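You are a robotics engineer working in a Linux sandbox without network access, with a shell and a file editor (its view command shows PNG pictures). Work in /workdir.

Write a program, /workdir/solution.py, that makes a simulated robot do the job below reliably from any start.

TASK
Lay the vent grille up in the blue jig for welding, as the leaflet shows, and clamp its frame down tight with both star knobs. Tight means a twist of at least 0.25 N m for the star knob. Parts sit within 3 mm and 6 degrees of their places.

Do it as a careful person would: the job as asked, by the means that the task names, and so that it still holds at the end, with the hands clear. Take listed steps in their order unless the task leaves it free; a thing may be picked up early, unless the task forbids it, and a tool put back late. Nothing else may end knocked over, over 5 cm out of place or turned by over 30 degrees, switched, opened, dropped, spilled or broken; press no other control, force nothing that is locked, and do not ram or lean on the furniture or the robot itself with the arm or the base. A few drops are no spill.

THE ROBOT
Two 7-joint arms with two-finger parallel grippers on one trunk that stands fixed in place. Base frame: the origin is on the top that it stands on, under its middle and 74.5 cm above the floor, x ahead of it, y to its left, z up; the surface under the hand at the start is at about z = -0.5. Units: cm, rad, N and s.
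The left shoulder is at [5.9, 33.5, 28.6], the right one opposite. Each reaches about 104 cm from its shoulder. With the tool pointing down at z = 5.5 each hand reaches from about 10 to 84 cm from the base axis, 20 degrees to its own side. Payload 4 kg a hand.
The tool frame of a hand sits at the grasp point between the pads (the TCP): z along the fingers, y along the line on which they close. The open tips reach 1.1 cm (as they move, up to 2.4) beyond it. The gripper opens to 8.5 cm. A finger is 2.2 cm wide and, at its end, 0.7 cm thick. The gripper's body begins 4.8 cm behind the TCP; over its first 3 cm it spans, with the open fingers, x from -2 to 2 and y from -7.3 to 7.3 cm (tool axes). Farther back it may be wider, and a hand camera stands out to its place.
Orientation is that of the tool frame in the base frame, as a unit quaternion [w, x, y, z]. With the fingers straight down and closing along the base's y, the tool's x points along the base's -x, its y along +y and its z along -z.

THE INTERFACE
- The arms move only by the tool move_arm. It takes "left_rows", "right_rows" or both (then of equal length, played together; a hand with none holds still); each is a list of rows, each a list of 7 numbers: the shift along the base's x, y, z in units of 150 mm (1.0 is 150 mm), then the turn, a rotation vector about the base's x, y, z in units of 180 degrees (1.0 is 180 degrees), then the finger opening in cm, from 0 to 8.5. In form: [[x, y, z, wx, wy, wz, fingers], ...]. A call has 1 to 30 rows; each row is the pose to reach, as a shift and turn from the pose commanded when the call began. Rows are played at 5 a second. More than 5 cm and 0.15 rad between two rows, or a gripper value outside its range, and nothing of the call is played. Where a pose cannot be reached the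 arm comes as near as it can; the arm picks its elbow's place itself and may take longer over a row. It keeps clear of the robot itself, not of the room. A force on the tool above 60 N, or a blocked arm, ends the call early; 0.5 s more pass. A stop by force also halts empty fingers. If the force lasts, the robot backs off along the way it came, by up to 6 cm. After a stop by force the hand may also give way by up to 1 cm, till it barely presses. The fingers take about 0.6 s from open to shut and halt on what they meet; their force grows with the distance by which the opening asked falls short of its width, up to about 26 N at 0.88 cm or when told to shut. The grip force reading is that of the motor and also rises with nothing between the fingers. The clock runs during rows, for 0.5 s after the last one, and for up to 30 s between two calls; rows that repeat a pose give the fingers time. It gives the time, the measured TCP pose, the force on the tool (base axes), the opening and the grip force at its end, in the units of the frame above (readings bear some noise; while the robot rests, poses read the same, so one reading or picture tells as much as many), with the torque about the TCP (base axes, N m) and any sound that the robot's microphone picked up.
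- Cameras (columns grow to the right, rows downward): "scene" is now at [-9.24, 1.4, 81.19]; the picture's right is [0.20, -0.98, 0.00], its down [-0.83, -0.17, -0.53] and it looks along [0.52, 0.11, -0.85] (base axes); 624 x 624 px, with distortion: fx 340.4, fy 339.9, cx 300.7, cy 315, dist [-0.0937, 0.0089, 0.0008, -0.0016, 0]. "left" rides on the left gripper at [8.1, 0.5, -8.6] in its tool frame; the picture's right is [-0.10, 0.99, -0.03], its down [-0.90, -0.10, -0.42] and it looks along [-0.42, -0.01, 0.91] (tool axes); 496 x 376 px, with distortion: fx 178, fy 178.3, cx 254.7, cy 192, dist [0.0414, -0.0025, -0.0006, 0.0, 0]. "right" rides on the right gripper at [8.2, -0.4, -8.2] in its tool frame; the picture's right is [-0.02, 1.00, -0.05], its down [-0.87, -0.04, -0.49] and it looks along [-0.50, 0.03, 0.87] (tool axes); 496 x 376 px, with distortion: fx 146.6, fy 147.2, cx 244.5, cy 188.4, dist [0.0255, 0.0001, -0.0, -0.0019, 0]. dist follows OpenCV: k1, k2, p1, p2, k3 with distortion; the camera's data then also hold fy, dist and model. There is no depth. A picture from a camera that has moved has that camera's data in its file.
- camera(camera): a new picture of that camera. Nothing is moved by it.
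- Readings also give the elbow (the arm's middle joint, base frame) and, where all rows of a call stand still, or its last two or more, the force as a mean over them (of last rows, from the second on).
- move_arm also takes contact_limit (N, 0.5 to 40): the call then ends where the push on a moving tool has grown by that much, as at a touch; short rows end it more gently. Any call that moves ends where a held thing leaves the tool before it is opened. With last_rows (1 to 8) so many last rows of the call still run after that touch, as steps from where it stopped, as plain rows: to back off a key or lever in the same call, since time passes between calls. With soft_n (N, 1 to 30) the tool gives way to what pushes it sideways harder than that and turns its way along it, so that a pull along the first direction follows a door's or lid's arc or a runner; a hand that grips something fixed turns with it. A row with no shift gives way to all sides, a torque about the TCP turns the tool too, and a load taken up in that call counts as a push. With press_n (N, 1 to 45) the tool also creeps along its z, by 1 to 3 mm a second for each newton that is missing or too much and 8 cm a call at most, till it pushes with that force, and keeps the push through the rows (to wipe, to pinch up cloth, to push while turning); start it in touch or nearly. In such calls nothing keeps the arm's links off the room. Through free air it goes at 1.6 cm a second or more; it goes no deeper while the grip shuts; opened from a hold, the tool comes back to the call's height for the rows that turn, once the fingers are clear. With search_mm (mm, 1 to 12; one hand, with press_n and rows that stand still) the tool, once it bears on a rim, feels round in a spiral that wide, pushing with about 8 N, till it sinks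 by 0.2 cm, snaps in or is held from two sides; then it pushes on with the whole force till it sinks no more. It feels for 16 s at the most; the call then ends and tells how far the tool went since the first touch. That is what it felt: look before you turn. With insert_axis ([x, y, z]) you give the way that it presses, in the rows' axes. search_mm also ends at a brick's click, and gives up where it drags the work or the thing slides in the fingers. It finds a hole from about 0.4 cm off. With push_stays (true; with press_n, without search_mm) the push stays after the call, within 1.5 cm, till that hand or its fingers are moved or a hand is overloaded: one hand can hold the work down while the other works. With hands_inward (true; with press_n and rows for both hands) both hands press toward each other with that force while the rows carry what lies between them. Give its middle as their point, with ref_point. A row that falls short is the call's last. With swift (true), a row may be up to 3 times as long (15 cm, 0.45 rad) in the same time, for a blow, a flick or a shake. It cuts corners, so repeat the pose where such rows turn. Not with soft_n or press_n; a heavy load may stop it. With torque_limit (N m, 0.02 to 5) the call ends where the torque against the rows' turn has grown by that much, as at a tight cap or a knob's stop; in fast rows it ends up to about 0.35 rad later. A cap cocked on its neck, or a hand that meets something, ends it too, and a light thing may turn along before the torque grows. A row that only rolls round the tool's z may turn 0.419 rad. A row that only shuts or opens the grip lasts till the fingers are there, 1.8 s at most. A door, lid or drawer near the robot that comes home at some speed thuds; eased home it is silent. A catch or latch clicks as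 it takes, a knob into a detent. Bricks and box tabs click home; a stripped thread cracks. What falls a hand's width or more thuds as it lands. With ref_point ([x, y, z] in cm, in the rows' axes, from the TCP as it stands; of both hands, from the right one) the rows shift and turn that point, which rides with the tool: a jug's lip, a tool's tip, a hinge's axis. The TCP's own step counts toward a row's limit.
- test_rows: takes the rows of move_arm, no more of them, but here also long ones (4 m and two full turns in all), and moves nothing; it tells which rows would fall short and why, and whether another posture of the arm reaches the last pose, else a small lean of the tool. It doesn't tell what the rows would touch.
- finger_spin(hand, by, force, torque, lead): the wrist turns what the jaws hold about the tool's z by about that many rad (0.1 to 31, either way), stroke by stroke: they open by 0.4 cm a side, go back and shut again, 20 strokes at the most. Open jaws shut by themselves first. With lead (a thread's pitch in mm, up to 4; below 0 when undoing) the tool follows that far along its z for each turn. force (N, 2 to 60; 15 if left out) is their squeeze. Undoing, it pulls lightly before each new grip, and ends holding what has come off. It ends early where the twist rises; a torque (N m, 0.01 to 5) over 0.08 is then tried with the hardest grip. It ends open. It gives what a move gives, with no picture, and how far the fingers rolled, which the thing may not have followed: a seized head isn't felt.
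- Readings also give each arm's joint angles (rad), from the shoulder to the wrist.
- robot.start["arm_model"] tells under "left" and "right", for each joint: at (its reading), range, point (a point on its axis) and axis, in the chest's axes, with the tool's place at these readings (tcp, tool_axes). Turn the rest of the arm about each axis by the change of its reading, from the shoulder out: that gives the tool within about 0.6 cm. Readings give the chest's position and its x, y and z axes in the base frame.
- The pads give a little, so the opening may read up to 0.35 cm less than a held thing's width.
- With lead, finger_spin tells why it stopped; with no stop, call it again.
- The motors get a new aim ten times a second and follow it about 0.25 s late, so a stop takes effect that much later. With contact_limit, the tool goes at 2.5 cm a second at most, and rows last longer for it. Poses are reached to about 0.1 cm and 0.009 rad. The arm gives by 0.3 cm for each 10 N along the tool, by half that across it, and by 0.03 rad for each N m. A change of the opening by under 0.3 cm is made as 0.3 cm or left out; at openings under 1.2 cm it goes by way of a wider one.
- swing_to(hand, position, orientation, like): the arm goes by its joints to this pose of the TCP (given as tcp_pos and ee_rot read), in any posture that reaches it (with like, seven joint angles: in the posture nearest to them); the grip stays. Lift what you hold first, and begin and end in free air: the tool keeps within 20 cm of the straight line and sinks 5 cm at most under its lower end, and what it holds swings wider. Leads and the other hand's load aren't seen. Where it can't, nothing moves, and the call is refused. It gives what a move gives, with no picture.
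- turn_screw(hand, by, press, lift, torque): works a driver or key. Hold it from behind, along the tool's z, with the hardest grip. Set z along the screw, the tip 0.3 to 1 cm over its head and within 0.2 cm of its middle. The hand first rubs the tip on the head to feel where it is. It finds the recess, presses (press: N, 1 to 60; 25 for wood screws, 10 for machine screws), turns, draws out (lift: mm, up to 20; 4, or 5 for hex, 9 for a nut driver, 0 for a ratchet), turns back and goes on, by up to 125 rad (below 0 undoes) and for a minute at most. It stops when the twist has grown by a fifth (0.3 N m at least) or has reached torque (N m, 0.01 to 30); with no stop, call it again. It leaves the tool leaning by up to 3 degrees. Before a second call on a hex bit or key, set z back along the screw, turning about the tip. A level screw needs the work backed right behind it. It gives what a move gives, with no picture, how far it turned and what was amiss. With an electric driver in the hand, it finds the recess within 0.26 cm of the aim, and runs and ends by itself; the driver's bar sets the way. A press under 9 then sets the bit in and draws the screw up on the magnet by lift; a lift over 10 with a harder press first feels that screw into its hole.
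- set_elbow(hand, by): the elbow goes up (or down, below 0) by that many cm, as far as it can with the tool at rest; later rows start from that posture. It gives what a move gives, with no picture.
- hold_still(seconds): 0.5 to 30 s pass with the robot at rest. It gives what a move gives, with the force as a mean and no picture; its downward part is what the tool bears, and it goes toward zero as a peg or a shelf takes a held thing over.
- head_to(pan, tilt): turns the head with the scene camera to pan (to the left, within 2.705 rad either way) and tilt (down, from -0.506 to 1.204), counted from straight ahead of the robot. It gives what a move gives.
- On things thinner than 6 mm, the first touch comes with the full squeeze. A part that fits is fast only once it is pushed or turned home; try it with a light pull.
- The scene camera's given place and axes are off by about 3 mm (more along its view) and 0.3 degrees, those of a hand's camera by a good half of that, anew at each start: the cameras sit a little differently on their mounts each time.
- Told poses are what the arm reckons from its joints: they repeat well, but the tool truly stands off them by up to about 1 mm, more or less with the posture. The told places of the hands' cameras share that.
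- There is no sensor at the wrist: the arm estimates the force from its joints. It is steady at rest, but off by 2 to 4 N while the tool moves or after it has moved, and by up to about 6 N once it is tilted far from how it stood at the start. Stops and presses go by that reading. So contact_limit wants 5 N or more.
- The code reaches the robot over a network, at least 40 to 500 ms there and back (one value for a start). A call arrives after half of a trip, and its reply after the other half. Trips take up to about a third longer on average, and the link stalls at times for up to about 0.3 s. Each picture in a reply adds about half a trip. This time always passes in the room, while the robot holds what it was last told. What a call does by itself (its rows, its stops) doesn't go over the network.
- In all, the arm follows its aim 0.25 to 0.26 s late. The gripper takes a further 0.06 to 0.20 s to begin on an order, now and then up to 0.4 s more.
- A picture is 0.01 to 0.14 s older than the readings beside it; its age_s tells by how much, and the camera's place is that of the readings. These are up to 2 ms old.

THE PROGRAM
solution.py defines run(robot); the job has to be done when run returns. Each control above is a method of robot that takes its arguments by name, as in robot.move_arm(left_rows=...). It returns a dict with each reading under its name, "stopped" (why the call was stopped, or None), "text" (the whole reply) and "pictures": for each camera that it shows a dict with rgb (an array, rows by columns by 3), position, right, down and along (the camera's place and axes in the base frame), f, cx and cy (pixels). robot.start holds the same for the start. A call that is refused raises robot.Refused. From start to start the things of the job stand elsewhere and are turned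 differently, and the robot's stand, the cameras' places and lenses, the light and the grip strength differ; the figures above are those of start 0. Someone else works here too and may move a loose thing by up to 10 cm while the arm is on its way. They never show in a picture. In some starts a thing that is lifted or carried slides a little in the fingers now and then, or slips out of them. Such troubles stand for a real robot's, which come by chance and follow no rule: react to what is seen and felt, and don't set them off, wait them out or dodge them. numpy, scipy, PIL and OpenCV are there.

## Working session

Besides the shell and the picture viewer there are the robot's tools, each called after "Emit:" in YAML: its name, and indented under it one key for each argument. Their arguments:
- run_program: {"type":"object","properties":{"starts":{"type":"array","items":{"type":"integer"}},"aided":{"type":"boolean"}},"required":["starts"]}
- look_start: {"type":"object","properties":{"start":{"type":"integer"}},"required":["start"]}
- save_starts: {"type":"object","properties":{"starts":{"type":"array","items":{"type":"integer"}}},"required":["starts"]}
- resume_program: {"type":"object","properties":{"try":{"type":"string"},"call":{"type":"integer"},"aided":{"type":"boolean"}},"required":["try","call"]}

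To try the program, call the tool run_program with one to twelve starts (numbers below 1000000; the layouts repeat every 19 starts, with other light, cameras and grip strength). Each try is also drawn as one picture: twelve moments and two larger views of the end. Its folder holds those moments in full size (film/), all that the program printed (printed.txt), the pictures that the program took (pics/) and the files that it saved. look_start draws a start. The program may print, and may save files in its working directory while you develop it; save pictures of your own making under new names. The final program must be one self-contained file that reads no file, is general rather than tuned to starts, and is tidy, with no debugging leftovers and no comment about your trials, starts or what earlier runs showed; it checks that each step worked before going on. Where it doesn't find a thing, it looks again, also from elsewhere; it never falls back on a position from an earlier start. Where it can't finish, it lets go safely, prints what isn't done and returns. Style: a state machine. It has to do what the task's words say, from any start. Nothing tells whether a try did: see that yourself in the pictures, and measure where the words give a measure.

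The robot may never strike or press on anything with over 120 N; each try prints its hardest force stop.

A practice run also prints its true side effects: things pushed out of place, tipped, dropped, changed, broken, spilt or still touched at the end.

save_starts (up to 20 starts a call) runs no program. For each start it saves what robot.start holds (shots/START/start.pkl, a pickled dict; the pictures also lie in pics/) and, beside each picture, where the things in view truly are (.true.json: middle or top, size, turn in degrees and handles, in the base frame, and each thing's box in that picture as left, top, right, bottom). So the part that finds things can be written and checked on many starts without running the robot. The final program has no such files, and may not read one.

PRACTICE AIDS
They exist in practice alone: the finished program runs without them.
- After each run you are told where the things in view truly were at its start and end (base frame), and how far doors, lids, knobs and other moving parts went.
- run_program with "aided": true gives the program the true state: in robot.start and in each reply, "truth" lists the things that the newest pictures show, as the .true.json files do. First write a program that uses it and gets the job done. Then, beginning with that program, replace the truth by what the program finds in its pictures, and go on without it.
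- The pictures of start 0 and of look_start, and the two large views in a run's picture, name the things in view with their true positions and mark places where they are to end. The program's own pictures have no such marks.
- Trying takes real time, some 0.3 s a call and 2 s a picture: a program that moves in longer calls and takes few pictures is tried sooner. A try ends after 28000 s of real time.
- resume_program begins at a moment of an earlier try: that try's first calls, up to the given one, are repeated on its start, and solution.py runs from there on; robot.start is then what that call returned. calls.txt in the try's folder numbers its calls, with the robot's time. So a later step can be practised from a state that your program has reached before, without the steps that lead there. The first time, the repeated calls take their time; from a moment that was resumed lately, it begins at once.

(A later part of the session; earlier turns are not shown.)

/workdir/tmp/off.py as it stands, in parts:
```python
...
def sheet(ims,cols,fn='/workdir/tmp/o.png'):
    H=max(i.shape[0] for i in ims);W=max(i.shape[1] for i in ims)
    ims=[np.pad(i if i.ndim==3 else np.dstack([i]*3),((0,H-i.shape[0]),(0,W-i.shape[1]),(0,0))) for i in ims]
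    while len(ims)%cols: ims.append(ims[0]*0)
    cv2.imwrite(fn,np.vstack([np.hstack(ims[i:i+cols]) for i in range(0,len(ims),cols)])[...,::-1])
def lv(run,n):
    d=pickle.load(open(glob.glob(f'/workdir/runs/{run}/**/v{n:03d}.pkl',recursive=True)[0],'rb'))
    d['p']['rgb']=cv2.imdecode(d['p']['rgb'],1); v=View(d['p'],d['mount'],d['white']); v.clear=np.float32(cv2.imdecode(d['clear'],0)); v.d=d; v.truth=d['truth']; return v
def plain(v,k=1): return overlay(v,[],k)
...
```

```bash
cd /workdir && cat src/55* src/60*; cat tmp/dbg.py tmp/inj.py tmp/l.py tmp/v.py
```

```text
# ---------------------------------------------------------------- what lies where

class Stock:
    """The parts that have been found, loose or in their seats."""

    def __init__(self, station):
        self.station, self.room = station, station.room
        self.kinds = kit(station.scale)
        self.jig_solids = [solid.at(station.jig) for solid in station.jig_shape.solids]
        self.parts, self.rack = [], None
        self.phantoms = []

    def solids(self, but=None):
        things = [part for part in self.parts + [self.rack] if part not in (but, None)]
        return self.jig_solids + [solid for part in things for solid in part.solids()]

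    def relief(self, but=None):
        return Relief(self.room.frame, self.solids(but) + self.room.feet)

    def neighbours(self, part):
        """The solids that are near enough to hide some of a part."""
        points = apply(part.T, part.kind.shape.points)
        return [solid for solid in self.solids(part) if solid.gap(points).min() < 4]

    def free_seats(self, kind):
        taken = [part.seat for part in self.parts if part.kind is kind]
        return [seat for seat in range(len(kind.seats)) if seat not in taken]

    def wanted(self):
        """The kind whose turn it is, or None."""
        return next((kind for kind in self.kinds if self.free_seats(kind)), None)

    def missing(self, kind):
        return len(kind.seats) - sum(part.kind is kind for part in self.parts)

    def in_the_way(self, part):
        places = apply(inv(self.station.jig) @ part.T, part.kind.shape.core)[:, :2]
        return np.all(np.abs(places) < (PLATE - 1.5) * self.station.scale, 1).any()

    def seat_under(self, part):
        """The free seat in which a part seems to lie, or None. A knob may still be high on its stud."""
        kind, slack = part.kind, 0.4 * (part.kind.sort == 'knob')
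        return next((seat for seat in self.free_seats(kind)
                     if kind.misfit(raised(self.station.jig @ kind.seats[seat], slack), part.T) < 0.6 + slack), None)

    def confirm(self, part, views, spread, most):
        """The part's pose as the pictures show it, or None if that is not within most of where it should be."""
        T, support = fit(part.kind, part.T, views, (spread, spread, 0, 0, 0, spread / part.kind.half[0]), self.neighbours(part))
        return T if support > 0.45 and part.kind.misfit(part.T, T) < most else None

    def possible(self, points):
        return on_bench(self.room.frame, points, 1) & (np.min([solid.gap(points) for solid in self.room.fixed], 0) > 0.5)

    def places(self, middle, reach, height):
        """Points round a middle at which a part may lie."""
        points = grid(pose((*middle[:2], self.room.level + height)), (-reach, reach), (-reach, reach), 0.5).reshape(-1, 3)
        return np.vstack([points[len(points) // 2], points[self.possible(points)]])

    def readings(self, kind, views, poses, tumbled, count):
        """Fits the first few of the poses that differ, and gives each with how far it is to be believed.
        The more plainly a part would lie, the sooner that is believed."""
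        relief, fields = self.relief(), [view.field(kind.colour, 1.0) for view in views]
        spread = np.array([0.3, 0.1, 0.15, 0.1, 0.12 / kind.half[0], 0.12 / kind.half[0]])

        def weighed(T, free, prior):
            T, support = fit(kind, T, views, spread * free, self.neighbours(Part(kind, T)))
            prior *= 1.0 if stays(kind, T, relief, 0.8 if free[2] else 0.2) else 0.4
            return prior * support ** 2 * merit(kind, T[None], views, fields, relief)[0], kind.upright(T)

        guesses = []
        for T in poses:
            if len(guesses) < count and self.possible(T[:3, 3]) and all(kind.misfit(T, other) > 0.5 for other in guesses):
                guesses.append(T)
        for T in guesses:
            if tumbled:
                belief, T = weighed(T, (1, 1, 1, 1, 1, 1), 0.45 if kind.long else 0.7)
                yield belief, T
            if tumbled and not kind.round:
                belief, T = weighed(squared(T), (1, 2, 2, 0, 1, 1), 0.75)
                yield belief, T
            if tumbled or relief.above(apply(T, kind.shape.points)).min() > 0.2:
                T = settled(kind, T, relief)
            yield weighed(T, (1, 1, 0, 0, 0, 1), 1.0 if kind.tilt(T) < 3 else 0.7)

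    def in_rack(self, kind, views):
        """Readings of a bar that stands in the rack."""
        if kind.sort == 'bar':
            places = grid(raised(self.rack.T, self.rack.kind.half[2] + kind.half[2]), (-1, 1), (-10, 10), 0.2)
            poses = np.array([pose(place, yaw_of(self.rack.T)) for place in places.reshape(-1, 3)])
            scores = merit(kind, poses, views, blurred(kind, views, poses, 0.12), self.relief()).reshape(places.shape[:2])
            peaks = np.flatnonzero(scores == ndimage.maximum_filter(scores, (5, 11)))
            yield from self.readings(kind, views, poses[peaks[np.argsort(-scores.ravel()[peaks])]], False, 14)

    def standing(self, kind, views):
        """Readings of a part that stands upright anywhere on the bench."""
        poses = strewn(kind, views, self.places(self.room.frame[:3, 3], 80, kind.half[2]), 5000)
        yield from self.readings(kind, views, seek(kind, views, self.relief(), poses, False), False, 12)

    def fallen(self, kind, views, areas):
        """Readings of a part that lies anyhow, within reach of some middles."""
        relief = self.relief()
        for middle, reach in areas:
            poses = strewn(kind, views, self.places(middle, reach, 1.2), 12000)
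            for rough, tumbled in [(poses[:4000] @ rest, False) for rest in kind.rests] + [(tossed(kind, poses), True)]:
                yield from self.readings(kind, views, seek(kind, views, relief, dropped(kind, rough, relief), tumbled), tumbled, 4)

    def discover(self, kind, readings, least):
        """Adds the missing parts of a kind, by the best of the readings."""
        if not self.missing(kind):
            return
        relief = self.relief()
        for belief, T in sorted(readings, key=lambda reading: -reading[0]):
            doubts = sum(ghost.kind is kind and norm((ghost.T - T)[:2, 3]) < 3 for ghost in self.phantoms)
            buried = np.mean(relief.above(apply(T, kind.shape.core), 0.2) < -0.2)
            known = any(part.kind is kind and kind.misfit(part.T, T) < 1.2 for part in self.parts)
            if belief > min(least + 0.06 * doubts, 0.2) and buried < 0.35 and not known and self.missing(kind):
                self.parts.append(Part(kind, T))
                relief = self.relief()

    def survey(self):
        """Looks over the whole bench with the head and both hands, and finds the parts anew."""
        station, room = self.station, self.room
        for arm in station.arms:
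            room.park(arm)
        views = [station.look()]
        for place in ((-14, 40), (16, 40), (16, 8), (-20, 0), (16, -36), (-12, -36)):
            target = apply(room.frame, (*(place + room.random.uniform(-3, 3, 2)), 0))
            views += station.views_of(target, 17, [yaw_of(room.frame) + np.pi], -20)
        self.rack = None
        kind = rack_kind(station.scale)
        T = seek_rack(kind, views, room.frame)
        close = station.views_of(T[:3, 3], 14, yaw_of(T) + np.array([0, 0.5, 1]) * np.pi, -10)
        self.rack = Part(kind, fit(kind, T, close, (0.3, 0.3, 0, 0, 0, 0.02))[0])
        self.parts = [part for part in self.parts if part.seat is not None]
        self.take_stock(views, close)

    def take_stock(self, views, close):
        for kind in self.kinds:
            self.discover(kind, self.in_rack(kind, close), 0.1)
        for kind in self.kinds:
            self.discover(kind, self.standing(kind, views), 0.12)
        areas = [(middle, 15) for middle in grid(self.room.frame, (-29, 23), (-45, 45), 26).reshape(-1, 3)]
        for kind in self.kinds:
            self.discover(kind, self.fallen(kind, views, areas), 0.05)

    def search(self, lost):
        """Looks from three sides at where a part was last, and finds the loose parts there anew."""
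        middle = np.r_[lost.T[:2, 3], self.room.level + 1.5]
        headings = self.room.random.uniform(0, 2 * np.pi) + np.array([0, 2.1, 4.2])
        views = self.station.views_of(middle, 13 + lost.kind.half[0] / 3, headings, 10)
        near = [part for part in self.parts if part.seat is None and norm(part.T[:3, 3] - middle) < 12]
        gone = [lost] + [part for part in near if part is not lost and self.confirm(part, views, 0.15, 0.6) is None]
        self.parts = [part for part in self.parts if part not in gone]
        for kind in (kind for kind in self.kinds if any(part.kind is kind for part in gone)):
            last = [settled(kind, part.T, self.relief()) for part in gone if part.kind is kind]
            unmoved = [(1.3 * belief, T) for belief, T in self.readings(kind, views, last, False, 4)]
            self.discover(kind, [*unmoved, *self.in_rack(kind, views), *self.fallen(kind, views, [(middle, 5), (middle, 15)])], 0.1)
        if self.missing(lost.kind):
            self.phantoms.append(lost)


# ---------------------------------------------------------------- planning the grasps

# The tool's pose in the part's frame; a rough grasp holds the part too loosely to seat it.
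Grasp = collections.namedtuple('Grasp', 'tool width rough cost')

# How much wider than the part the fingers open, how far they keep from other things, and what that costs.
APPROACHES = [(2.0, 0.4, 0.0), (1.0, 0.2, 0.7), (0.5, 0.2, 2.0), (0.5, 0, 6.0)]
RELEASE = 0.8


def holds(kind):
    """Where the pads can take a part: a frame whose y runs between them, the width there,
    half the size of the patch that they bear on, and whether the hold is rough."""
    length, thickness, height = kind.half
    if kind.sort == 'knob':
        for k in range(12):
            yield pose((0, 0, 0.54 * height), k * 30 * DEG), (1.81, 2)[k % 2] * length, (0.9, 0.46 * height), k % 2 == 1
    elif kind.sort == 'ring':
        for k in range(24):
            yield pose(yaw=k * 15 * DEG), 2 * length, (0.5, height), False
            yield pose(yaw=k * 15 * DEG) @ pose((0, (-1) ** k * (length - 0.25), 0)), 0.5, (0.5, height), True
    else:
        most = min(int((length - 1.1) / 1.35), 6)
        for k, step, askew in itertools.product(range(4), range(-most, most + 1), (0, 10, -10, 20, -20)):
            across, up = (height, thickness) if k % 2 else (thickness, height)
            width = 2 * (across * np.cos(askew * DEG) + up * abs(np.sin(askew * DEG)))
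            yield motion((1.35 * step, 0, 0), ((90 * k + askew) * DEG, 0, 0)), width, (2, up), askew != 0
        for k in () if kind.long else (1, -1):
            yield pose(yaw=k * np.pi / 2), 2 * length, (thickness, height), True


def grasps(kind):
    found = []
    pad = grid(SIDEWAYS, (-1, 1), (-1.95, -0.05), 0.1).reshape(-1, 3)
    for pitch, beyond in itertools.product(range(-180, 180, 10), (0.8, 0.55, 0.3, 0.12, -0.1, -0.4)):
        tips = tool_pose((0, 0, 0), 0, pitch * DEG) @ pose((0, 0, beyond))
        for frame, width, patch, rough in holds(kind):
            if abs(tips[2, 2]) < 0.75 and not (kind.round and width > 1):
                continue
            bite = np.all(np.abs(apply(tips, pad)[:, ::2]) < patch, 1).sum() * 0.01
            tool = frame @ tips @ pose((0, 0, -tip_reach(width)))
            if bite > 0.55 and clearance(carried(tool, hand_balls(width)[4:]), [kind.hull]) > 0.7:
                lean = kind.tilt(tool_pose((0, 0, 0), 0) @ inv(tool))
                found.append(Grasp(tool, width, rough, 2 / bite + norm(frame[:2, 3]) / 3 + (lean / 0.4) ** 2 + 4 * rough))
    return sorted(found, key=lambda grasp: grasp.cost)


def leeway(relief, tools, opening, margin):
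    """How much lower the hand could go from each of many poses."""
    balls = carried(tools, hand_balls(opening)[4:])
    return np.minimum(relief.above(carried(tools, finger_points(opening)), margin).min(-1) - 0.08,
                      (relief.above(balls[..., :3], 2) - balls[..., 3]).min(-1) - 0.4)


class Planner:
    """Chooses how a part is picked up, and how it goes on from there."""

    def __init__(self, stock):
        self.stock, self.station, self.room = stock, stock.station, stock.room
        self.grasps = {kind: grasps(kind) for kind in stock.kinds}

    def hover(self, kind, grasp, T):
        """The tool's pose straight over T at which its load is clear of everything."""
        lowest = apply(T @ inv(grasp.tool), kind.hull.corners)[:, 2].min()
        return raised(T, max(2.0, self.room.level + self.room.headroom + 0.5 + 0.1 * kind.half[0] - lowest))

    def works(self, arm, kind, grasp, T, opening):
        return self.room.reaches(arm, T, opening, 0.6) and self.room.reaches(arm, self.hover(kind, grasp, T), opening, 0.8)

    def pick(self, part, failures):
        """The arm, the grasp and the opening with which to take a part, unlike the tool poses that failed."""
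        kind, relief = part.kind, self.stock.relief(part)
        options = [grasp for grasp in self.grasps[kind] if part.T[2] @ grasp.tool[:, 2] < -0.45]
        tools, widths = part.T @ np.array([grasp.tool for grasp in options]), np.array([grasp.width for grasp in options])
        costs, openings = np.full(len(options), np.inf), np.zeros(len(options))
        for (wider, margin, cost), width in itertools.product(APPROACHES, set(widths)):
            k = np.flatnonzero((widths == width) & np.isinf(costs))
            opening = min(width + wider, 8.5)
            k = k[(leeway(relief, tools[k], opening, margin) > 0) & (leeway(relief, tools[k], width, 0) > 0)]
            costs[k], openings[k] = cost, opening
        costs += [grasp.cost for grasp in options] + (np.arccos(-tools[:, 2, 2].clip(-1, 1)) / 0.4) ** 2
        for T in failures:
            costs += 2 * np.exp(-(((tools - T) * (2, 2, 2, 0.3)) ** 2).sum((1, 2)))
        ranking = [(costs[k] + abs(norm(part.T[:2, 3] - arm.linkage.base) - 40) / 8, k, arm)
                   for k in np.flatnonzero(np.isfinite(costs)) for arm in self.room.arms]
        picks = ((arm, options[k], openings[k]) for _, k, arm in sorted(ranking, key=lambda entry: entry[0])
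                 if self.works(arm, kind, options[k], tools[k], openings[k]))
        tried = []
        for arm, grasp, opening in itertools.islice(picks, 250):
            grasp = grasp._replace(rough=grasp.rough or not kind.is_level(part.T))
            if self.seating(arm, kind, grasp, relief):
                return arm, grasp, opening
            tried.append((arm, grasp, opening))
        if not tried:
            raise Trouble('no hand can take the %s where it lies' % kind.name)
        return next((pick for pick in tried[:10] if self.meeting(pick[0], kind, pick[1], relief)), tried[0])

    def seating(self, arm, kind, grasp, relief):
        """A free seat that the arm can put its load in: its number, the part's pose there in the jig's frame,
        and how far over that the fingers have to let go. None if there is none."""
        if grasp.rough or kind is not self.stock.wanted():
            return None
        jig, opening = self.station.jig_for[arm], grasp.width + RELEASE
        for lean, seat in itertools.product((0, 0.025, 0.05) if kind.round else (0,), self.stock.free_seats(kind)):
            goals = jig @ kind.seats[seat] @ kind.twins
            away = unit(np.r_[goals[0, :2, 3] - arm.linkage.base, 0])
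            goals[:, :3, :3] = motion(turn=lean * np.cross(UP, away))[:3, :3] @ goals[:, :3, :3]
            tools = goals @ grasp.tool
            drops = np.maximum(-leeway(relief, tools, opening, 0.2), -leeway(relief, tools, grasp.width, 0.2)).clip(0)
            fits = (drops <= 1.4 * (kind.sort == 'ring')) & (tools[:, 2, 2] < (-0.995 if kind.sort == 'knob' else -0.75))
            ways = [k for k in np.flatnonzero(fits) if self.works(arm, kind, grasp, raised(tools[k], drops[k]), opening)]
            if ways:
                k = max(ways, key=lambda k: self.ease(arm, raised(tools[k], drops[k]), opening))
                return seat, inv(jig) @ goals[k], drops[k]
        return None

    def ease(self, arm, T, opening):
        q = arm.linkage.inverse(T)
        return min(self.room.spare(arm, q, opening), 4) - abs(q[6])

    def meeting(self, arm, kind, grasp, relief):
        """For a bar that is held by its edges: a grasp by which the other arm can seat it,
        and a pose in the air at which both hands can hold it. None if there is none."""
        if kind.sort != 'bar' or grasp.rough or grasp.width < kind.half[2]:
            return None
        room, taker = self.room, self.room.other(arm)
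        hand = carried(grasp.tool, hand_balls(grasp.width + 2))
        free = (second for second in self.grasps[kind]
                if not second.rough and second.width < kind.half[2] and ball_gap(hand, carried(second.tool, hand_balls(3))) > 1.8)
        free = list(itertools.islice(free, 60))
        second = next((second for second in free if self.seating(taker, kind, second, relief)), free[0])
        down = motion(turn=turn_onto(unit(grasp.tool[:3, 2] + second.tool[:3, 2]), -UP))
        for z, y, x, yaw in itertools.product((4, 10, 16), (0, 10, -10), (38, 30, 46), range(0, 360, 15)):
            T = pose((x, y, room.level + room.headroom + z), yaw * DEG) @ down
            postures = [[each.linkage.inverse(T @ tool @ pose((0, 0, -back)), 0.1) for back in (0, 6)]
                        for each, tool in ((arm, grasp.tool), (taker, second.tool))]
            if all(q is not None for pair in postures for q in pair) and all(
                    min(room.spare(arm, q, 4, other_q=p), room.spare(taker, p, 3) - 2, room.spare(arm, q, 4) - 2) > 0
                    for q, p in zip(postures[0], postures[1][::-1])):
                return second, T
        return None

    def resting(self, arm, part, grasp):
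        """The tool's pose that stands its load on a bare place of the bench, as upright as may be."""
        kind, room, relief = part.kind, self.room, self.stock.relief(part)
        places = grid(room.frame, *BENCH, 3.0).reshape(-1, 3)
        walls = np.min([solid.gap(places + UP) for solid in room.fixed], 0)
        costs = 0.3 * norm(places - part.T[:3, 3]) + 2 * (13 - walls).clip(0) + room.random.uniform(0, 4, len(places))
        for each in room.arms:
            costs += (np.abs(norm(places[:, :2] - each.linkage.base) - 46) - 16).clip(0)
        places = places[np.argsort(costs)]
        places = places[on_bench(room.frame, places, 8) & (relief.above(places, 4) > -0.1)][:120]
        leans = [motion(turn=(roll * DEG, 0, 0)) @ tool_pose((0, 0, 0), 0, pitch * DEG)
                 for roll in range(-20, 21, 10) for pitch in range(-60, 41, 10)]
        for lean in sorted(leans, key=lambda T: kind.tilt(T @ inv(grasp.tool)) + 0.1 * T[2, 2] + 0.5 * abs(T[2, 1])):
            body = lean @ inv(grasp.tool)
            start = pose((*-body[:2, 3], -apply(body, kind.shape.points)[:, 2].min())) @ lean
            for margin, place in itertools.product((4, 2), places):
                tools = np.array([pose(place, yaw * DEG) for yaw in range(0, 360, 30)]) @ start
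                points = carried(tools @ inv(grasp.tool), kind.shape.points[kind.shape.few])
                bare = np.all((relief.above(points, margin) > -0.1) & on_bench(room.frame, points, 4), 1)
                for k in np.flatnonzero(bare & (leeway(relief, tools, grasp.width + 2, 0.4) > -0.3)):
                    if (min(solid.gap(points[k]).min() for solid in room.fixed) > 3
                            and room.reaches(arm, tools[k], 8.5, 2) and self.works(arm, kind, grasp, tools[k], 8.5)):
                        return tools[k]
        raise Trouble('there is no bare place for the %s' % kind.name)


# ---- development only
import pickle, time, sys, traceback
np.set_printoptions(precision=2, suppress=True, linewidth=200)
LOG = []; LF = open('log.txt', 'w'); TRUTH = [[]]; T0 = time.time()
def log(*a): print(*a, file=LF, flush=True)
_look, _cal, _fit, _spin, _play, _swing = Station.look, Station.calibrate, fit, Arm.spin, Arm.play, Arm.swing
def look(self, arm=None):
    cam = self.robot.camera
    box_ = {}
    class P:
        def camera(s, camera): box_['r'] = cam(camera=camera); return box_['r']
    real, self.robot = self.robot, P()
    try: v = _look(self, arm)
    finally: self.robot = real
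    name = arm.side if arm else 'scene'
    v.truth = box_['r'].get('truth'); v.n = len(LOG); LOG.append(1)
    p = dict(box_['r']['pictures'][name]); p['rgb'] = cv2.imencode('.png', p['rgb'])[1]
    st = JOB[0].stock
    pickle.dump(dict(p=p, cam=name, mount=self.mount[name], white=self.white[name], clear=cv2.imencode('.png', np.uint8(v.clear))[1], truth=v.truth,
                     jig=self.jig, scale=self.scale, tool=arm.T if arm else None, parts=st and [(q.kind.name, q.T, q.seat, q is JOB[0].part) for q in st.parts + [st.rack] if q]), open('v%03d.pkl' % v.n, 'wb'))
    return v
Station.look = look
def calibrate(self, arm):
    r = _cal(self, arm); log('  CAL', arm.side, r.round(3).tolist(), self.mount[arm.side][:3, 3]); return r
Station.calibrate = calibrate
TN = dict(zip(['long tube','short tube','long bar','short bar','ring','clamp','knob'], ['long frame tube', 'short frame tube', 'long notched bar', 'short notched bar', 'gilt ring', 'clamp bar', 'star knob']))
def terr(K, T, views):
    ts = [t for v in views for t in v.truth or () if t['name'] == TN.get(K.name)]
    if not ts: return ''
    t = min(ts, key=lambda t: norm(T[:3, 3] - t['centre']))
    return 'err %s tilt %.0f/%.0f' % ((T[:3, 3] - t['centre']) @ pose(yaw=yaw_of(T))[:3, :3], K.tilt(T) / DEG, t['tilt'])
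def fit(kind, T, views, spread, hiders=(), frame=None):
    r = _fit(kind, T, views, spread, hiders, frame)
    F = (pose(yaw=yaw_of(T)) if frame is None else frame)[:3, :3]
    who = sys._getframe(1).f_code.co_name
    if who == 'weighed': return r
    log('  fit', sys._getframe(2).f_code.co_name if who == 'confirm' else who, kind.name, 'v%d' % views[0].n, T[:3, 3].round(1), 'd', (r[0] - T)[:3, 3] @ F, (turn_between(T, r[0]) @ F / DEG).round(1), 'sup %.2f' % r[1],
        '%.2f' % sys._getframe(1).f_locals.get('score', 0), terr(kind, r[0], views))
    return r
def spin(self, *a, **k):
    r = _spin(self, *a, **k); R = self.reply
    log('  spin', self.T[:3, 3], self.q, self.force, R[self.side + '_torque'], [l for l in R['text'].split('\n') if not l.startswith(('left_', 'right_', 'chest', 'head', 'clock'))]); return r
Arm.spin = spin
def play(self, poses, *a, **k):
    r = _play(self, poses, *a, **k)
    who = sys._getframe(2).f_code.co_name
    if r or who == 'take' or (who == 'insert' and k.get('contact_limit') == 9): log('  play', who, (self.T - poses[-1])[:3, 3], 'F', self.force.round(0), 'M', np.array(self.reply[self.side + '_torque']), 'op %.2f' % self.opening, (r or '')[:60])
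    return r
Arm.play = play
JOB = []; BELIEFS = []
_readings, _discover, _touch, _views_of = Stock.readings, Stock.discover, Station.touch, Station.views_of
def readings(s, *a):
    TRUTH[0] = a[1]
    for b, T in _readings(s, *a): BELIEFS.append((b, T)); yield b, T
def discover(s, kind, rd, least):
    n = len(s.parts); _discover(s, kind, rd, least); views = TRUTH[0]
    for p in s.parts[n:]:
        log('  FOUND' if sys._getframe(1).f_code.co_name == 'search' else '  found', kind.name, 'v%d' % views[0].n, p.T[:3, 3].round(1), 'b %.2f' % [b for b, T in BELIEFS if T is p.T][0], terr(kind, p.T, views))
    if s.missing(kind): log('  FOUND no', kind.name, 'best %.2f' % max([b for b, T in BELIEFS] + [0]))
    BELIEFS[:] = []
def views_of(s, *a):
    r = _views_of(s, *a); log('  views v%d-%d' % (r[0].n, r[-1].n)); return r
def touch(s, arms, place, h):
    r = _touch(s, arms, place, h); log('  FELT %.2f' % (r - place[2])); return r
Stock.readings, Stock.discover, Station.touch, Station.views_of = readings, discover, touch, views_of
def wrap(name):
    f = getattr(Job, name)
    def g(self):
        JOB[:] = [self]; extra = ''
        if name == 'pick':
            T = self.part.T @ self.grasp.tool
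            extra = '%s %s w%.2f op%.2f rough%d at %s z%s' % (self.part.kind.name, self.arm.side, self.grasp.width, self.opening, self.grasp.rough, apply(self.grasp.tool, (0, 0, tip_reach(self.grasp.width))), T[2, :3])
        log(name.upper(), 't%.0f r%.0f c%.0f' % (max(a.reply['clock'] for a in self.station.arms), time.time() - T0, time.process_time()), extra)
        try: return f(self)
        except Exception as e: log('  TROUBLE', e if isinstance(e, Trouble) else traceback.format_exc()); raise
    g.__name__ = name; setattr(Job, name, g)
for n in 'measure survey search choose inspect approach pick carry aim insert release screw hand_over put_down recover finish feel tick_off'.split():
    if hasattr(Job, n): wrap(n)
_rng = np.random.default_rng(); _done = collections.Counter()
def _sw(self, q, T):
    j = JOB[0]; r = _swing(self, q, T)
    if j.holding and self is j.arm and sys._getframe(2).f_code.co_name == 'aim' and not self.empty:
        k = j.part.kind.name
        if _done[k] < 1 and _rng.random() < 0.45:
            _done[k] += 1; log('  INJECT drop', k, self.T[:3, 3])
            if _rng.random() < 0.7: self.line(moved(self.aim, np.r_[_rng.uniform(0, 3), _rng.uniform(-3, 3), 0], (0, 0, _rng.uniform(-.25, .25))), contact_limit=10)
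            self.grip(8.5); self.grip(0)
    return r
Arm.swing = _sw
import sys,re,glob
import numpy as np
# condensed log: only anomalies
def vec(s): return np.array([float(x) for x in s.split()])
for run in sys.argv[1:]:
  for f in sorted(glob.glob('/workdir/runs/%s/log.txt'%run)):
    L=open(f).read().split('\n'); print('==',f.split('/')[-2],len(L),[l for l in L if l[:1].isupper()][-1][:30]); n=0
    for i,l in enumerate(L):
        show=False
        if 'TROUBLE' in l or l.startswith(('SEARCH','SURVEY','HAND_OVER','PUT_DOWN','  FOUND','  INJECT','  FELT')) or 'Error' in l: show=True
        if l.startswith(('SURVEY','  FELT')) and i<12: show=False
        if l.startswith('  found') and float(re.search(r' b (\S+)',l)[1])<.16: show=True
        if l.startswith('PICK') and 'rough1' in l: show=True
        if l.startswith('  fit') and not l.startswith(('  fit discover','  fit candid')):
            m=re.search(r'd \[(.*?)\] \[(.*?)\] sup (\S+)',l); e=re.search(r'err \[(.*?)\]',l)
            d,s=vec(m[1]),float(m[3]); er=np.abs(vec(e[1])).max() if e else 0
            if 'rack' not in l and (np.abs(d).max()>(0.2 if 'slid' in l else 0.45) or s<0.45 or (0.33<er and (er<8 or 'knob' not in l))): show=True
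        if show:
            n+=1
            if n<=40: print(i+1,re.sub(r'\s+',' ',l).replace('[ ','[').replace(' ]',']').replace(' 0.00 ',' ')[:150])
from off import *
# usage: v.py run n1,n2 [cols] [k] [crop]
ims=[]; k=float(sys.argv[4]) if len(sys.argv)>4 else 1; crop=int(sys.argv[5]) if len(sys.argv)>5 else 0
for n in eval(sys.argv[2]+','):
    run,n=(sys.argv[1],n) if isinstance(n,int) else (sys.argv[1]+'_start%d'%n[0],n[1])
    v=lv(run,n); S=v.d['scale']; KS={x.name:x for x in kit(S)+[rack_kind(S)]}; P=v.d['parts'] or []
    im=overlay(v,[(KS[a].shape,T,True) for a,T,seat,cur in P if cur or not crop],k)
    cur=[T for a,T,seat,c in P if c]
    if crop and cur:
        im=np.pad(im,((crop,crop),(crop,crop),(0,0))); c=np.int32(v.project(cur[0][:3,3]).clip(0,v.rgb.shape[1::-1])*k)+crop; im=im[c[1]-crop:c[1]+crop,c[0]-crop:c[0]+crop].copy()
    cv2.putText(im,str(n),(3,14),0,.5,(255,255,0)); ims.append(im)
sheet(ims,int(sys.argv[3]) if len(sys.argv)>3 else 3)
```

```bash
cd /workdir && ls runs | tail -12; ls runs/012_start4 | head -80 | tr '\n' ' '; cut -c1-190 runs/012_start4/log.txt | sed -n 25,110p; cat tmp/off.py
```

```text
011_start18
011_start4
011_start8
011_start9
012_start12
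012_start2
012_start3
012_start4
012_start5
012_start6
012_start7
012_start9
calls.txt film film.png log.txt pics printed.txt solution.py v000.pkl v001.pkl v002.pkl v003.pkl v004.pkl v005.pkl v006.pkl v007.pkl v008.pkl v009.pkl v010.pkl v011.pkl v012.pkl v013.pkl v014.pkl v015.pkl v016.pkl v017.pkl v018.pkl v019.pkl v020.pkl v021.pkl v022.pkl v023.pkl v024.pkl v025.pkl v026.pkl v027.pkl v028.pkl v029.pkl v030.pkl v031.pkl v032.pkl v033.pkl v034.pkl v035.pkl v036.pkl v037.pkl v038.pkl v039.pkl v040.pkl v041.pkl v042.pkl v043.pkl v044.pkl v045.pkl v046.pkl v047.pkl v048.pkl v049.pkl v050.pkl v051.pkl v052.pkl v053.pkl v054.pkl v055.pkl v056.pkl v057.pkl v058.pkl v059.pkl v060.pkl v061.pkl v062.pkl v063.pkl v064.pkl v065.pkl v066.pkl v067.pkl v068.pkl v069.pkl v070.pkl v071.pkl v072.pkl   FOUND no ring best 0.00
  FOUND no clamp best 0.00
  FOUND no knob best 0.00
  found long tube v12 [13.6 51.9  0.8] b 0.44 err [ 0.1   0.02 -0.05] tilt 0/0
  found long tube v12 [22.5 46.6  0.8] b 0.24 err [ 0.02  0.02 -0.05] tilt 0/0
  found short tube v12 [18.1 60.3  0.8] b 0.53 err [-0.07  0.03 -0.05] tilt 0/0
  found short tube v12 [12.7 72.2  0.8] b 0.47 err [ 0.06  0.01 -0.05] tilt 0/0
  found ring v12 [49.3 15.2  0.8] b 0.40 err [-0.12 -0.07 -0.05] tilt 0/0
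  found ring v12 [44.1 66.2  0.8] b 0.34 err [-0.18 -0.06 -0.05] tilt 0/0
  found ring v12 [57.5 -8.   0.8] b 0.32 err [-0.11 -0.11 -0.05] tilt 0/0
  found ring v12 [ 37.3 -25.1   0.8] b 0.26 err [-0.06 -0.03 -0.05] tilt 0/0
  found clamp v12 [49.8 25.4  0.2] b 0.49 err [ 0.02 -0.    0.02] tilt 0/0
  found clamp v12 [54.3 55.9  0.2] b 0.49 err [-0.02 -0.03  0.02] tilt 0/0
  found knob v12 [46.8 37.5  1. ] b 0.41 err [-0.05 -0.03  0.02] tilt 0/0
  found knob v12 [49.5  4.   1. ] b 0.29 err [0.18 0.02 0.02] tilt 0/0
CHOOSE t260 r299 c47 
INSPECT t260 r299 c47 
  fit inspect long tube v22 [22.5 46.6  0.8] d [0.02 0.02 0.  ] [0.  0.  0.1] sup 1.04 0.00 err [ 0.04  0.04 -0.05] tilt 0/0
APPROACH t302 r322 c48 
  fit approach long tube v23 [22.5 46.6  0.8] d [-0.04 -0.05  0.  ] [ 0.   0.  -0.1] sup 1.04 0.00 err [-0.01 -0.01 -0.05] tilt 0/0
  fit approach long tube v22 [22.5 46.6  0.8] d [-0.03 -0.02  0.  ] [ 0.  0. -0.] sup 1.04 0.00 err [ 0.01  0.01 -0.05] tilt 0/0
PICK t320 r333 c48 long tube left w2.14 op4.14 rough0 at [-0.02  0.    0.1 ] z[ 0.17  0.   -0.98]
  fit pick long tube v24 [22.5 46.6  0.8] d [-0.   0.2  0. ] [0. 0. 0.] sup 0.99 0.00 err [-7.09 -0.08 -0.05] tilt 0/0
  play take [-0.04 -0.02  0.  ] F [ 3. -1.  2.] M [0.14 0.58 0.18] op 2.13 
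CARRY t332 r343 c48 
AIM t332 r343 c48 
  fit has_slid long tube v25 [41.7 24.1  8.6] d [-0.16  0.05  0.3 ] [ 0.1 -2.1 -0. ] sup 0.39 0.00 err [-7.09 -0.09  0.07] tilt 2/3
INSERT t346 r361 c48 
  play insert [ 0.05 -0.03  0.94] F [ 0.  1. -1.] M [-0.12  0.12  0.09] op 2.13 stopped in row 15 (left hand): the force on the tool changed
  play insert [ 0.02 -0.01  0.94] F [ 1.  2. -1.] M [-0.14  0.22  0.17] op 2.13 stopped in row 8 (left hand): the force on the tool changed 
  play insert [-0.02  0.02  0.94] F [ 1. -1. -1.] M [0.02 0.26 0.14] op 2.13 stopped in row 6 (left hand): the force on the tool changed 
  play insert [-0.03  0.05  0.94] F [2. 1. 0.] M [-0.14  0.47 -0.02] op 2.13 stopped in row 7 (left hand): the force on the tool changed 
  play insert [0.01 0.   0.91] F [ 0. -0. -2.] M [0.07 0.07 0.09] op 2.13 stopped in row 6 (left hand): the force on the tool changed 
  play insert [ 0.   -0.01  0.95] F [ 1. -0.  0.] M [0.13 0.25 0.06] op 2.13 stopped in row 7 (left hand): the force on the tool changed 
  play insert [ 0.02 -0.02  0.9 ] F [ 0.  2. -3.] M [-0.08  0.16  0.07] op 2.13 stopped in row 6 (left hand): the force on the tool changed 
  play insert [-0.03 -0.06  0.95] F [ 1.  1. -1.] M [ 0.16  0.24 -0.04] op 2.13 stopped in row 6 (left hand): the force on the tool changed 
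  play insert [-0.02  0.12  0.88] F [-1.  1. -2.] M [ 0.11 -0.01  0.11] op 2.13 stopped in row 6 (left hand): the force on the tool changed 
  TROUBLE the long tube does not go into its seat
RECOVER t380 r407 c49 
PUT_DOWN t382 r409 c49 
  play put_down [0.03 0.06 0.66] F [-0.  0. -2.] M [ 0.1   0.07 -0.04] op 2.13 stopped in row 17 (left hand): the force on the tool changed
SEARCH t398 r423 c49 
  views v27-29
  FOUND long tube v27 [ 14.6 -21.7   0.7] b 0.58 err [-0.12  0.02 -0.08] tilt 0/0
CHOOSE t416 r444 c56 
INSPECT t416 r444 c56 
  fit inspect long tube v30 [13.6 51.9  0.8] d [-0.05  0.01  0.  ] [0.  0.  0.1] sup 1.04 0.00 err [ 0.05  0.03 -0.05] tilt 0/0
APPROACH t430 r452 c57 
  fit approach long tube v31 [13.7 51.9  0.8] d [0.1  0.03 0.  ] [ 0.   0.  -0.1] sup 1.04 0.00 err [ 0.15  0.05 -0.05] tilt 0/0
  fit approach long tube v30 [13.7 51.9  0.8] d [0.   0.02 0.  ] [ 0.   0.  -0.1] sup 1.04 0.00 err [ 0.06  0.04 -0.05] tilt 0/0
PICK t440 r458 c57 long tube left w2.14 op4.14 rough0 at [-0.02  0.    0.1 ] z[-0.17 -0.   -0.98]
  fit pick long tube v32 [13.7 51.8  0.8] d [0.23 0.   0.  ] [ 0.   0.  -0.1] sup 1.04 0.00 err [ 0.29  0.05 -0.05] tilt 0/0
  play take [-0.02 -0.01 -0.04] F [1. 2. 0.] M [-0.06  0.16  0.03] op 2.13 
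CARRY t452 r467 c57 
AIM t452 r467 c57 
  fit has_slid long tube v33 [41.7 24.   8.6] d [0.11 0.03 0.06] [-0.  -0.9 -0.1] sup 1.02 0.00 err [-0.05  0.03 -0.16] tilt 1/0
INSERT t457 r473 c57 
  play insert [ 0.01 -0.05  1.39] F [ 0. -0.  2.] M [-0.02  0.1   0.13] op 2.13 stopped in row 11 (left hand): the force on the tool changed
  play insert [ 0.05 -0.04  0.29] F [ 0. -2.  2.] M [0.27 0.11 0.06] op 2.13 stopped in row 12 (left hand): the force on the tool changed
RELEASE t467 r485 c57 
  fit release long tube v35 [41.8 24.   1.8] d [0.11 0.09 0.  ] [0. 0. 0.] sup 1.04 0.00 err [0.07 0.05 0.02] tilt 0/0
FEEL t472 r488 c57 
  play touch [ 0.04 -0.03  1.54] F [1. 0. 2.] M [0.06 0.19 0.03] op 0.00 stopped in row 18 (left hand): the force on the tool changed
  FELT 0.04
  play touch [ 0.   -0.    1.54] F [-1.  1.  5.] M [-0.11 -0.06  0.06] op 0.00 stopped in row 19 (left hand): the force on the tool changed
  FELT 0.04
TICK_OFF t514 r516 c57 
CHOOSE t514 r516 c57 
INSPECT t514 r516 c57 
  fit inspect long tube v36 [ 14.6 -21.7   0.7] d [0.03 0.01 0.  ] [0. 0. 0.] sup 1.01 0.00 err [-0.08  0.02 -0.08] tilt 0/0
APPROACH t530 r528 c58 
  fit approach long tube v37 [ 14.6 -21.7   0.7] d [-0.09 -0.02  0.  ] [ 0.   0.  -0.2] sup 0.98 0.00 err [-0.17 -0.   -0.08] tilt 0/0
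  fit approach long tube v36 [ 14.6 -21.7   0.7] d [ 0.   -0.02  0.  ] [ 0.   0.  -0.1] sup 1.02 0.00 err [-0.08  0.01 -0.08] tilt 0/0
PICK t536 r532 c58 long tube left w2.14 op4.14 rough0 at [ 1.25  0.   -0.54] z[-0.17  0.   -0.98]
  fit pick long tube v38 [ 14.6 -21.8   0.7] d [-0.08 -0.    0.  ] [ 0.   0.  -0.1] sup 0.98 0.00 err [-0.16  0.01 -0.08] tilt 0/0
  play take [ 0.   -0.   -0.01] F [1. 0. 1.] M [0.04 0.32 0.1 ] op 2.13 
CARRY t548 r542 c58 
AIM t548 r542 c58 
  fit has_slid long tube v39 [19.9 20.2  8.7] d [0.12 0.07 0.15] [ 0.1  0.4 -0.1] sup 0.98 0.00 err [-0.01 -0.09 -0.2 ] tilt 1/0
INSERT t556 r550 c59 
  play insert [0.03 0.05 0.06] F [ 1.  0. -1.] M [0.18 0.24 0.  ] op 2.13 
RELEASE t562 r556 c59 
  fit release long tube v41 [19.9 20.2  1.8] d [0.04 0.09 0.  ] [0. 0. 0.] sup 1.02 0.00 err [0.01 0.06 0.02] tilt 0/0
TICK_OFF t568 r560 c59 
CHOOSE t568 r560 c59 
INSPECT t568 r560 c59 
import glob,json,pickle,sys,time
for f in sorted(glob.glob('/workdir/src/*.py')): exec(compile(open(f).read(),f,'exec'))
np.set_printoptions(precision=3,suppress=True,linewidth=200)
def pic(fn):
    d=json.load(open(fn[:-4]+'.json')); d['rgb']=cv2.imread(fn)[:,:,::-1].copy(); return d
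def overlay(v,items,k=2,gain=None):
    im=v.rgb*(gain or 110/np.median(v.rgb))*(0.6+0.4*v.clear[...,None])+(1-v.clear[...,None])*np.array([0,25,0])
    im=cv2.resize(np.clip(im,0,255).astype(np.uint8),None,fx=k,fy=k,interpolation=cv2.INTER_CUBIC)
    for shape,T,cr in items:
        i=v.outline(shape,inv(v.T)@T,cr,())
        for u in (v.project(apply(T,shape.points[i]))+.5)*k: im[int(u[1]),int(u[0])]=(0,255,255)
    return im
def sheet(ims,cols,fn='/workdir/tmp/o.png'):
    H=max(i.shape[0] for i in ims);W=max(i.shape[1] for i in ims)
    ims=[np.pad(i if i.ndim==3 else np.dstack([i]*3),((0,H-i.shape[0]),(0,W-i.shape[1]),(0,0))) for i in ims]
    while len(ims)%cols: ims.append(ims[0]*0)
    cv2.imwrite(fn,np.vstack([np.hstack(ims[i:i+cols]) for i in range(0,len(ims),cols)])[...,::-1])
def lv(run,n):
    d=pickle.load(open(glob.glob(f'/workdir/runs/{run}/**/v{n:03d}.pkl',recursive=True)[0],'rb'))
    d['p']['rgb']=cv2.imdecode(d['p']['rgb'],1); v=View(d['p'],d['mount'],d['white']); v.clear=np.float32(cv2.imdecode(d['clear'],0)); v.d=d; v.truth=d['truth']; return v
def plain(v,k=1): return overlay(v,[],k)
NAMES=['long frame tube', 'short frame tube', 'long notched bar', 'short notched bar', 'gilt ring', 'clamp bar', 'star knob']
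TN=dict(zip(['long tube','short tube','long bar','short bar','ring','clamp','knob'],NAMES))
def err(K,T,truth):
    ts=[t for t in truth if t['name']==TN[K.name]]
    if not ts: return None
    t=min(ts,key=lambda t:norm(T[:3,3]-t['centre']))
    return np.r_[T[:3,3]-t['centre'],wrapped(yaw_of(T)-t['yaw']*DEG,2*np.pi/K.turns)/DEG*(K.turns<9),np.arccos(np.clip(T[2,2],-1,1))/DEG,t['tilt']].round(2)
```

```bash
cd /workdir/tmp && python3 - <<'E'
from off import *
ims=[]
for n in (12,26,34,40):
    v=lv('012_start4',n); print(n,v.d['cam']); ims.append(plain(v,0.8))
sheet(ims,2)
E
```

```text
12 scene
26 scene
34 scene
40 scene
```

View /workdir/tmp/o.png

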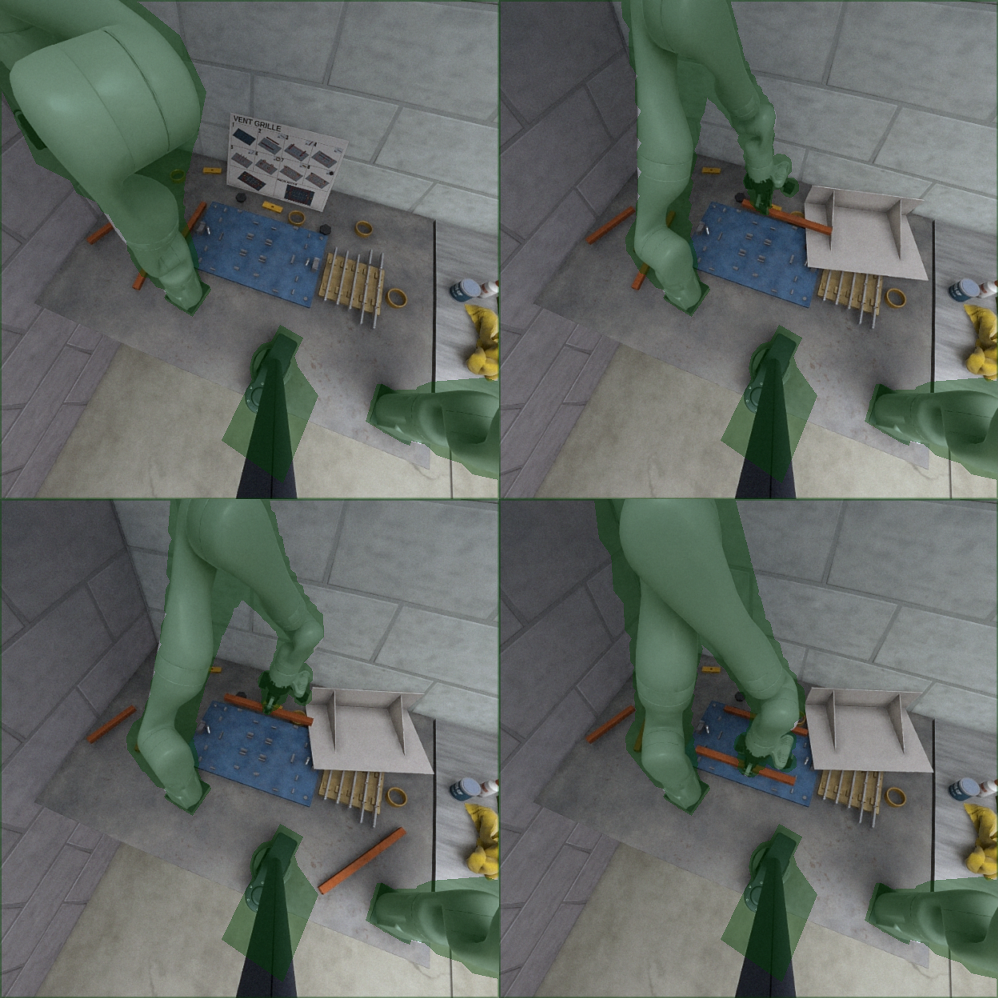

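```bash
cd /workdir/tmp && python3 - <<'E'
from off import *
ims=[]
for n in range(13,26):
    v=lv('012_start4',n); im=plain(v,0.5); cv2.putText(im,'%d %s'%(n,v.d['cam']),(3,14),0,.5,(255,255,0)); ims.append(im)
    print(n,v.d['tool'][:3,3],[ (t['name'],t['centre'],t.get('tilt')) for t in v.truth if 'leaf' in t['name'] or 'stand' in t['name']])
sheet(ims,4)
print(set(t['name'] for t in lv('012_start4',12).truth))
E
```

```text
13 [17.9  58.97 15.33] []
14 [41.43 61.55 16.27] []
15 [47.61 35.9  16.65] []
16 [20.77 18.13 15.28] []
17 [ 56.43 -12.77  16.73] []
18 [ 31.22 -14.83  15.28] []
19 [ 32.21 -11.79  13.85] []
20 [ 36.22 -14.53  13.88] []
21 [ 39.   -10.57  13.96] []
22 [21.92 50.87  9.81] []
23 [22.9  46.65 11.06] []
24 [22.89 46.63  3.19] []
25 [41.58 24.49 11.03] []
{'gilt ring', 'clamp bar', 'long notched bar', 'short frame tube', 'short notched bar', 'star knob', 'long frame tube'}
```

View /workdir/tmp/o.png

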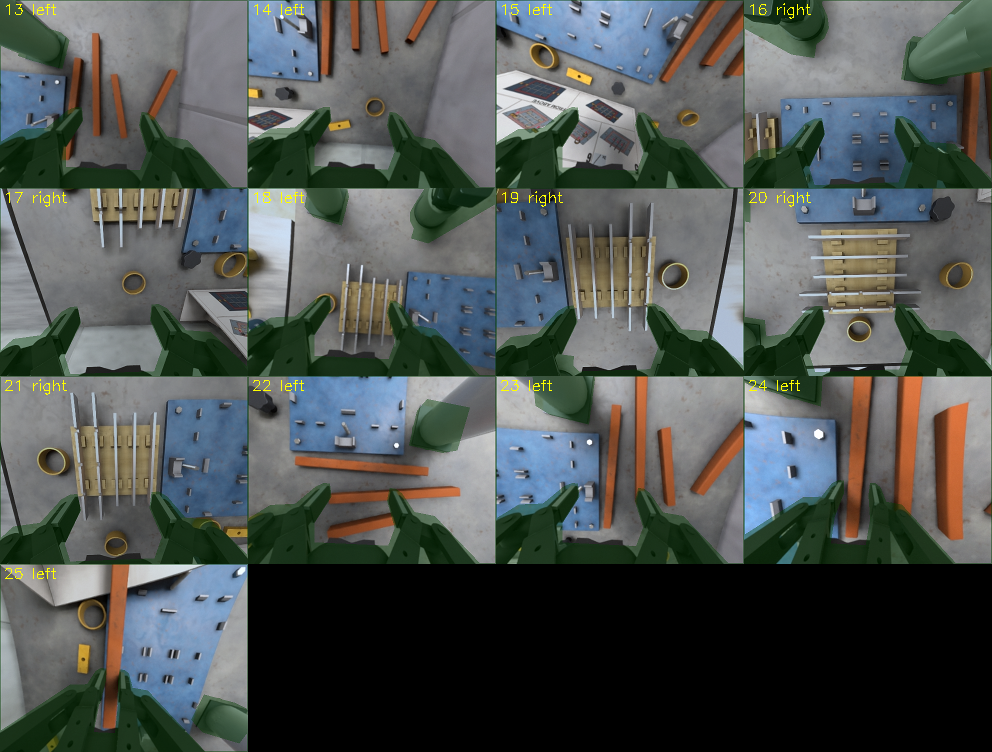

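```bash
cd /workdir/tmp && grep -n "" ../runs/012_start4/calls.txt | sed -n '1,3p;150,215p' | cut -c1-170 | grep -n -i "camera\|swing" | tail -30; cat p.py; cat b2.py
```

```text
9:155:155 439.9 s camera
13:159:159 447.0 s camera
16:162:162 454.5 s swing_to
17:163:163 457.0 s swing_to
18:164:164 457.0 s camera
19:165:165 457.1 s camera
28:174:174 471.8 s camera
30:176:176 478.9 s swing_to
31:177:177 484.7 s swing_to
35:181:181 499.1 s swing_to
36:182:182 507.1 s swing_to
40:186:186 521.6 s swing_to
41:187:187 529.0 s swing_to
43:189:189 530.5 s camera
44:190:190 536.0 s swing_to
45:191:191 536.0 s camera
49:195:195 543.0 s camera
52:198:198 551.8 s swing_to
53:199:199 553.8 s swing_to
54:200:200 555.8 s swing_to
55:201:201 555.8 s camera
56:202:202 555.9 s camera
62:208:208 567.6 s camera
63:209:209 571.2 s swing_to
64:210:210 574.2 s swing_to
65:211:211 577.1 s swing_to
66:212:212 577.2 s camera
67:213:213 585.5 s swing_to
68:214:214 593.2 s swing_to
69:215:215 593.3 s camera
# planner on true starts, offline
from off import *
class R:
    class Refused(Exception): pass
def setup(n):
    r=R(); r.start=pickle.load(open(f'/workdir/shots/{n}/start.pkl','rb')); r.camera=lambda camera:r.start
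    tr=json.load(open(f'/workdir/shots/{n}/pics/000_scene.true.json'))['things']
    st=Station(r); v=st.look(); assert st.spot_jig(v); S=st.scale=tr[0]['size'][0]/29.1; st.jig[2,3]=tr[0]['centre'][2]
    st.room=Room(st.arms,raised(st.jig,-S),st.spot_leaflet(v)); st.jig_shape=jig_shape(S); st.jig_for={a:st.jig for a in st.arms}
    sk=Stock(st); KS={TN[k.name]:k for k in sk.kinds}
    for t in tr:
        K=KS[t['name']]; sk.parts.append(Part(K,pose((*t['centre'][:2],st.room.level+K.half[2]+1.2*S*(K.sort=='bar')),t['yaw']*DEG)))
    return st,sk
if __name__=='__main__':
  for n in eval(sys.argv[1]):
    st,sk=setup(n); t=time.time(); pl=Planner(sk); o=[f'{time.time()-t:.0f}s']
    if n==0: print({k.name:len(g) for k,g in pl.grasps.items()})
    extra=True
    while sk.wanted():
        K=sk.wanted(); ps=[p for p in sk.parts if p.kind is K and p.seat is None]
        if not ps: sk.parts.append(Part(K,T0)); continue
        p=min(ps,key=lambda p:norm((p.T-st.jig)[:2,3])); T0=p.T; t=time.time(); s=None; txt=''
        try:
          for _ in range(3):
            a,g,op=pl.pick(p,[]); s=pl.seating(a,K,g,sk.relief(p)); T=p.T@g.tool; tilt=np.arccos(-T[2,2].clip(-1,1))/DEG
            txt+=a.side[0].upper()+(f'/{tilt:.0f}' if tilt>1 else '')+(f'+{op-g.width:.1f}' if op-g.width<.9 else '')+'!'*int(g.rough)
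            if s: txt+='~'*int(abs(s[1][2,2])<.9999); break
            p.T=pl.resting(a,p,g)@inv(g.tool); txt+='>'
        except Trouble as e: txt+=str(e)
        p.seat=s[0] if s else sk.free_seats(K)[0]; p.T=st.jig@K.seats[p.seat]
        if len(txt)>1 or time.time()-t>2: o.append(f'{K.name}:{txt}({time.time()-t:.0f}s)')
    print(n,' '.join(o),flush=True)
from cases import *
rng=np.random.default_rng(0); R=collections.defaultdict(list)
for run,state,v,st,p in confirms(sys.argv[1],'has_slid',sys.argv[2]):
    e=err(p.kind,p.T,v.truth); K=p.kind
    ts=[t for t in v.truth if t['name']==TN[K.name] and norm(t['centre']-v.d['tool'][:3,3])<10]
    if not ts or ts[0]['tilt']>0: continue
    # believed pose from the log
    l=[l for l in open(f'/workdir/runs/{run}/log.txt') if 'has_slid' in l and ' v%d '%v.n in l][0]
    prev=lv(run,v.n-1)
    if prev.d['cam']=='scene': continue
    T0=v.d['tool']@inv(prev.d['tool'])@stock_of(prev)[1].T
    if norm(T0[:3,3]-ts[0]['centre'])>.25: continue
    pads=v.d['tool']@pose((0,0,tip_reach(2*K.half[1])-.7)); views=[v,lv(run,v.n+1)]
    for dz in (0,.5):
        T,s=fit(K,raised(T0,dz),views,(0.3,0.03,0.3,0.005,0.3/K.half[0],0.003),frame=pads)
        c=inv(pads)@T@inv(T0)@pads; R[K.sort,dz].append((c[0,3],c[2,3],c[0,2]/DEG,s))
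for k,r in R.items(): r=np.array(r); print(k,len(r),'mean',r.mean(0),'sd',r.std(0),'max',np.abs(r).max(0)[:3],'minsup %.2f'%r[:,3].min())
```

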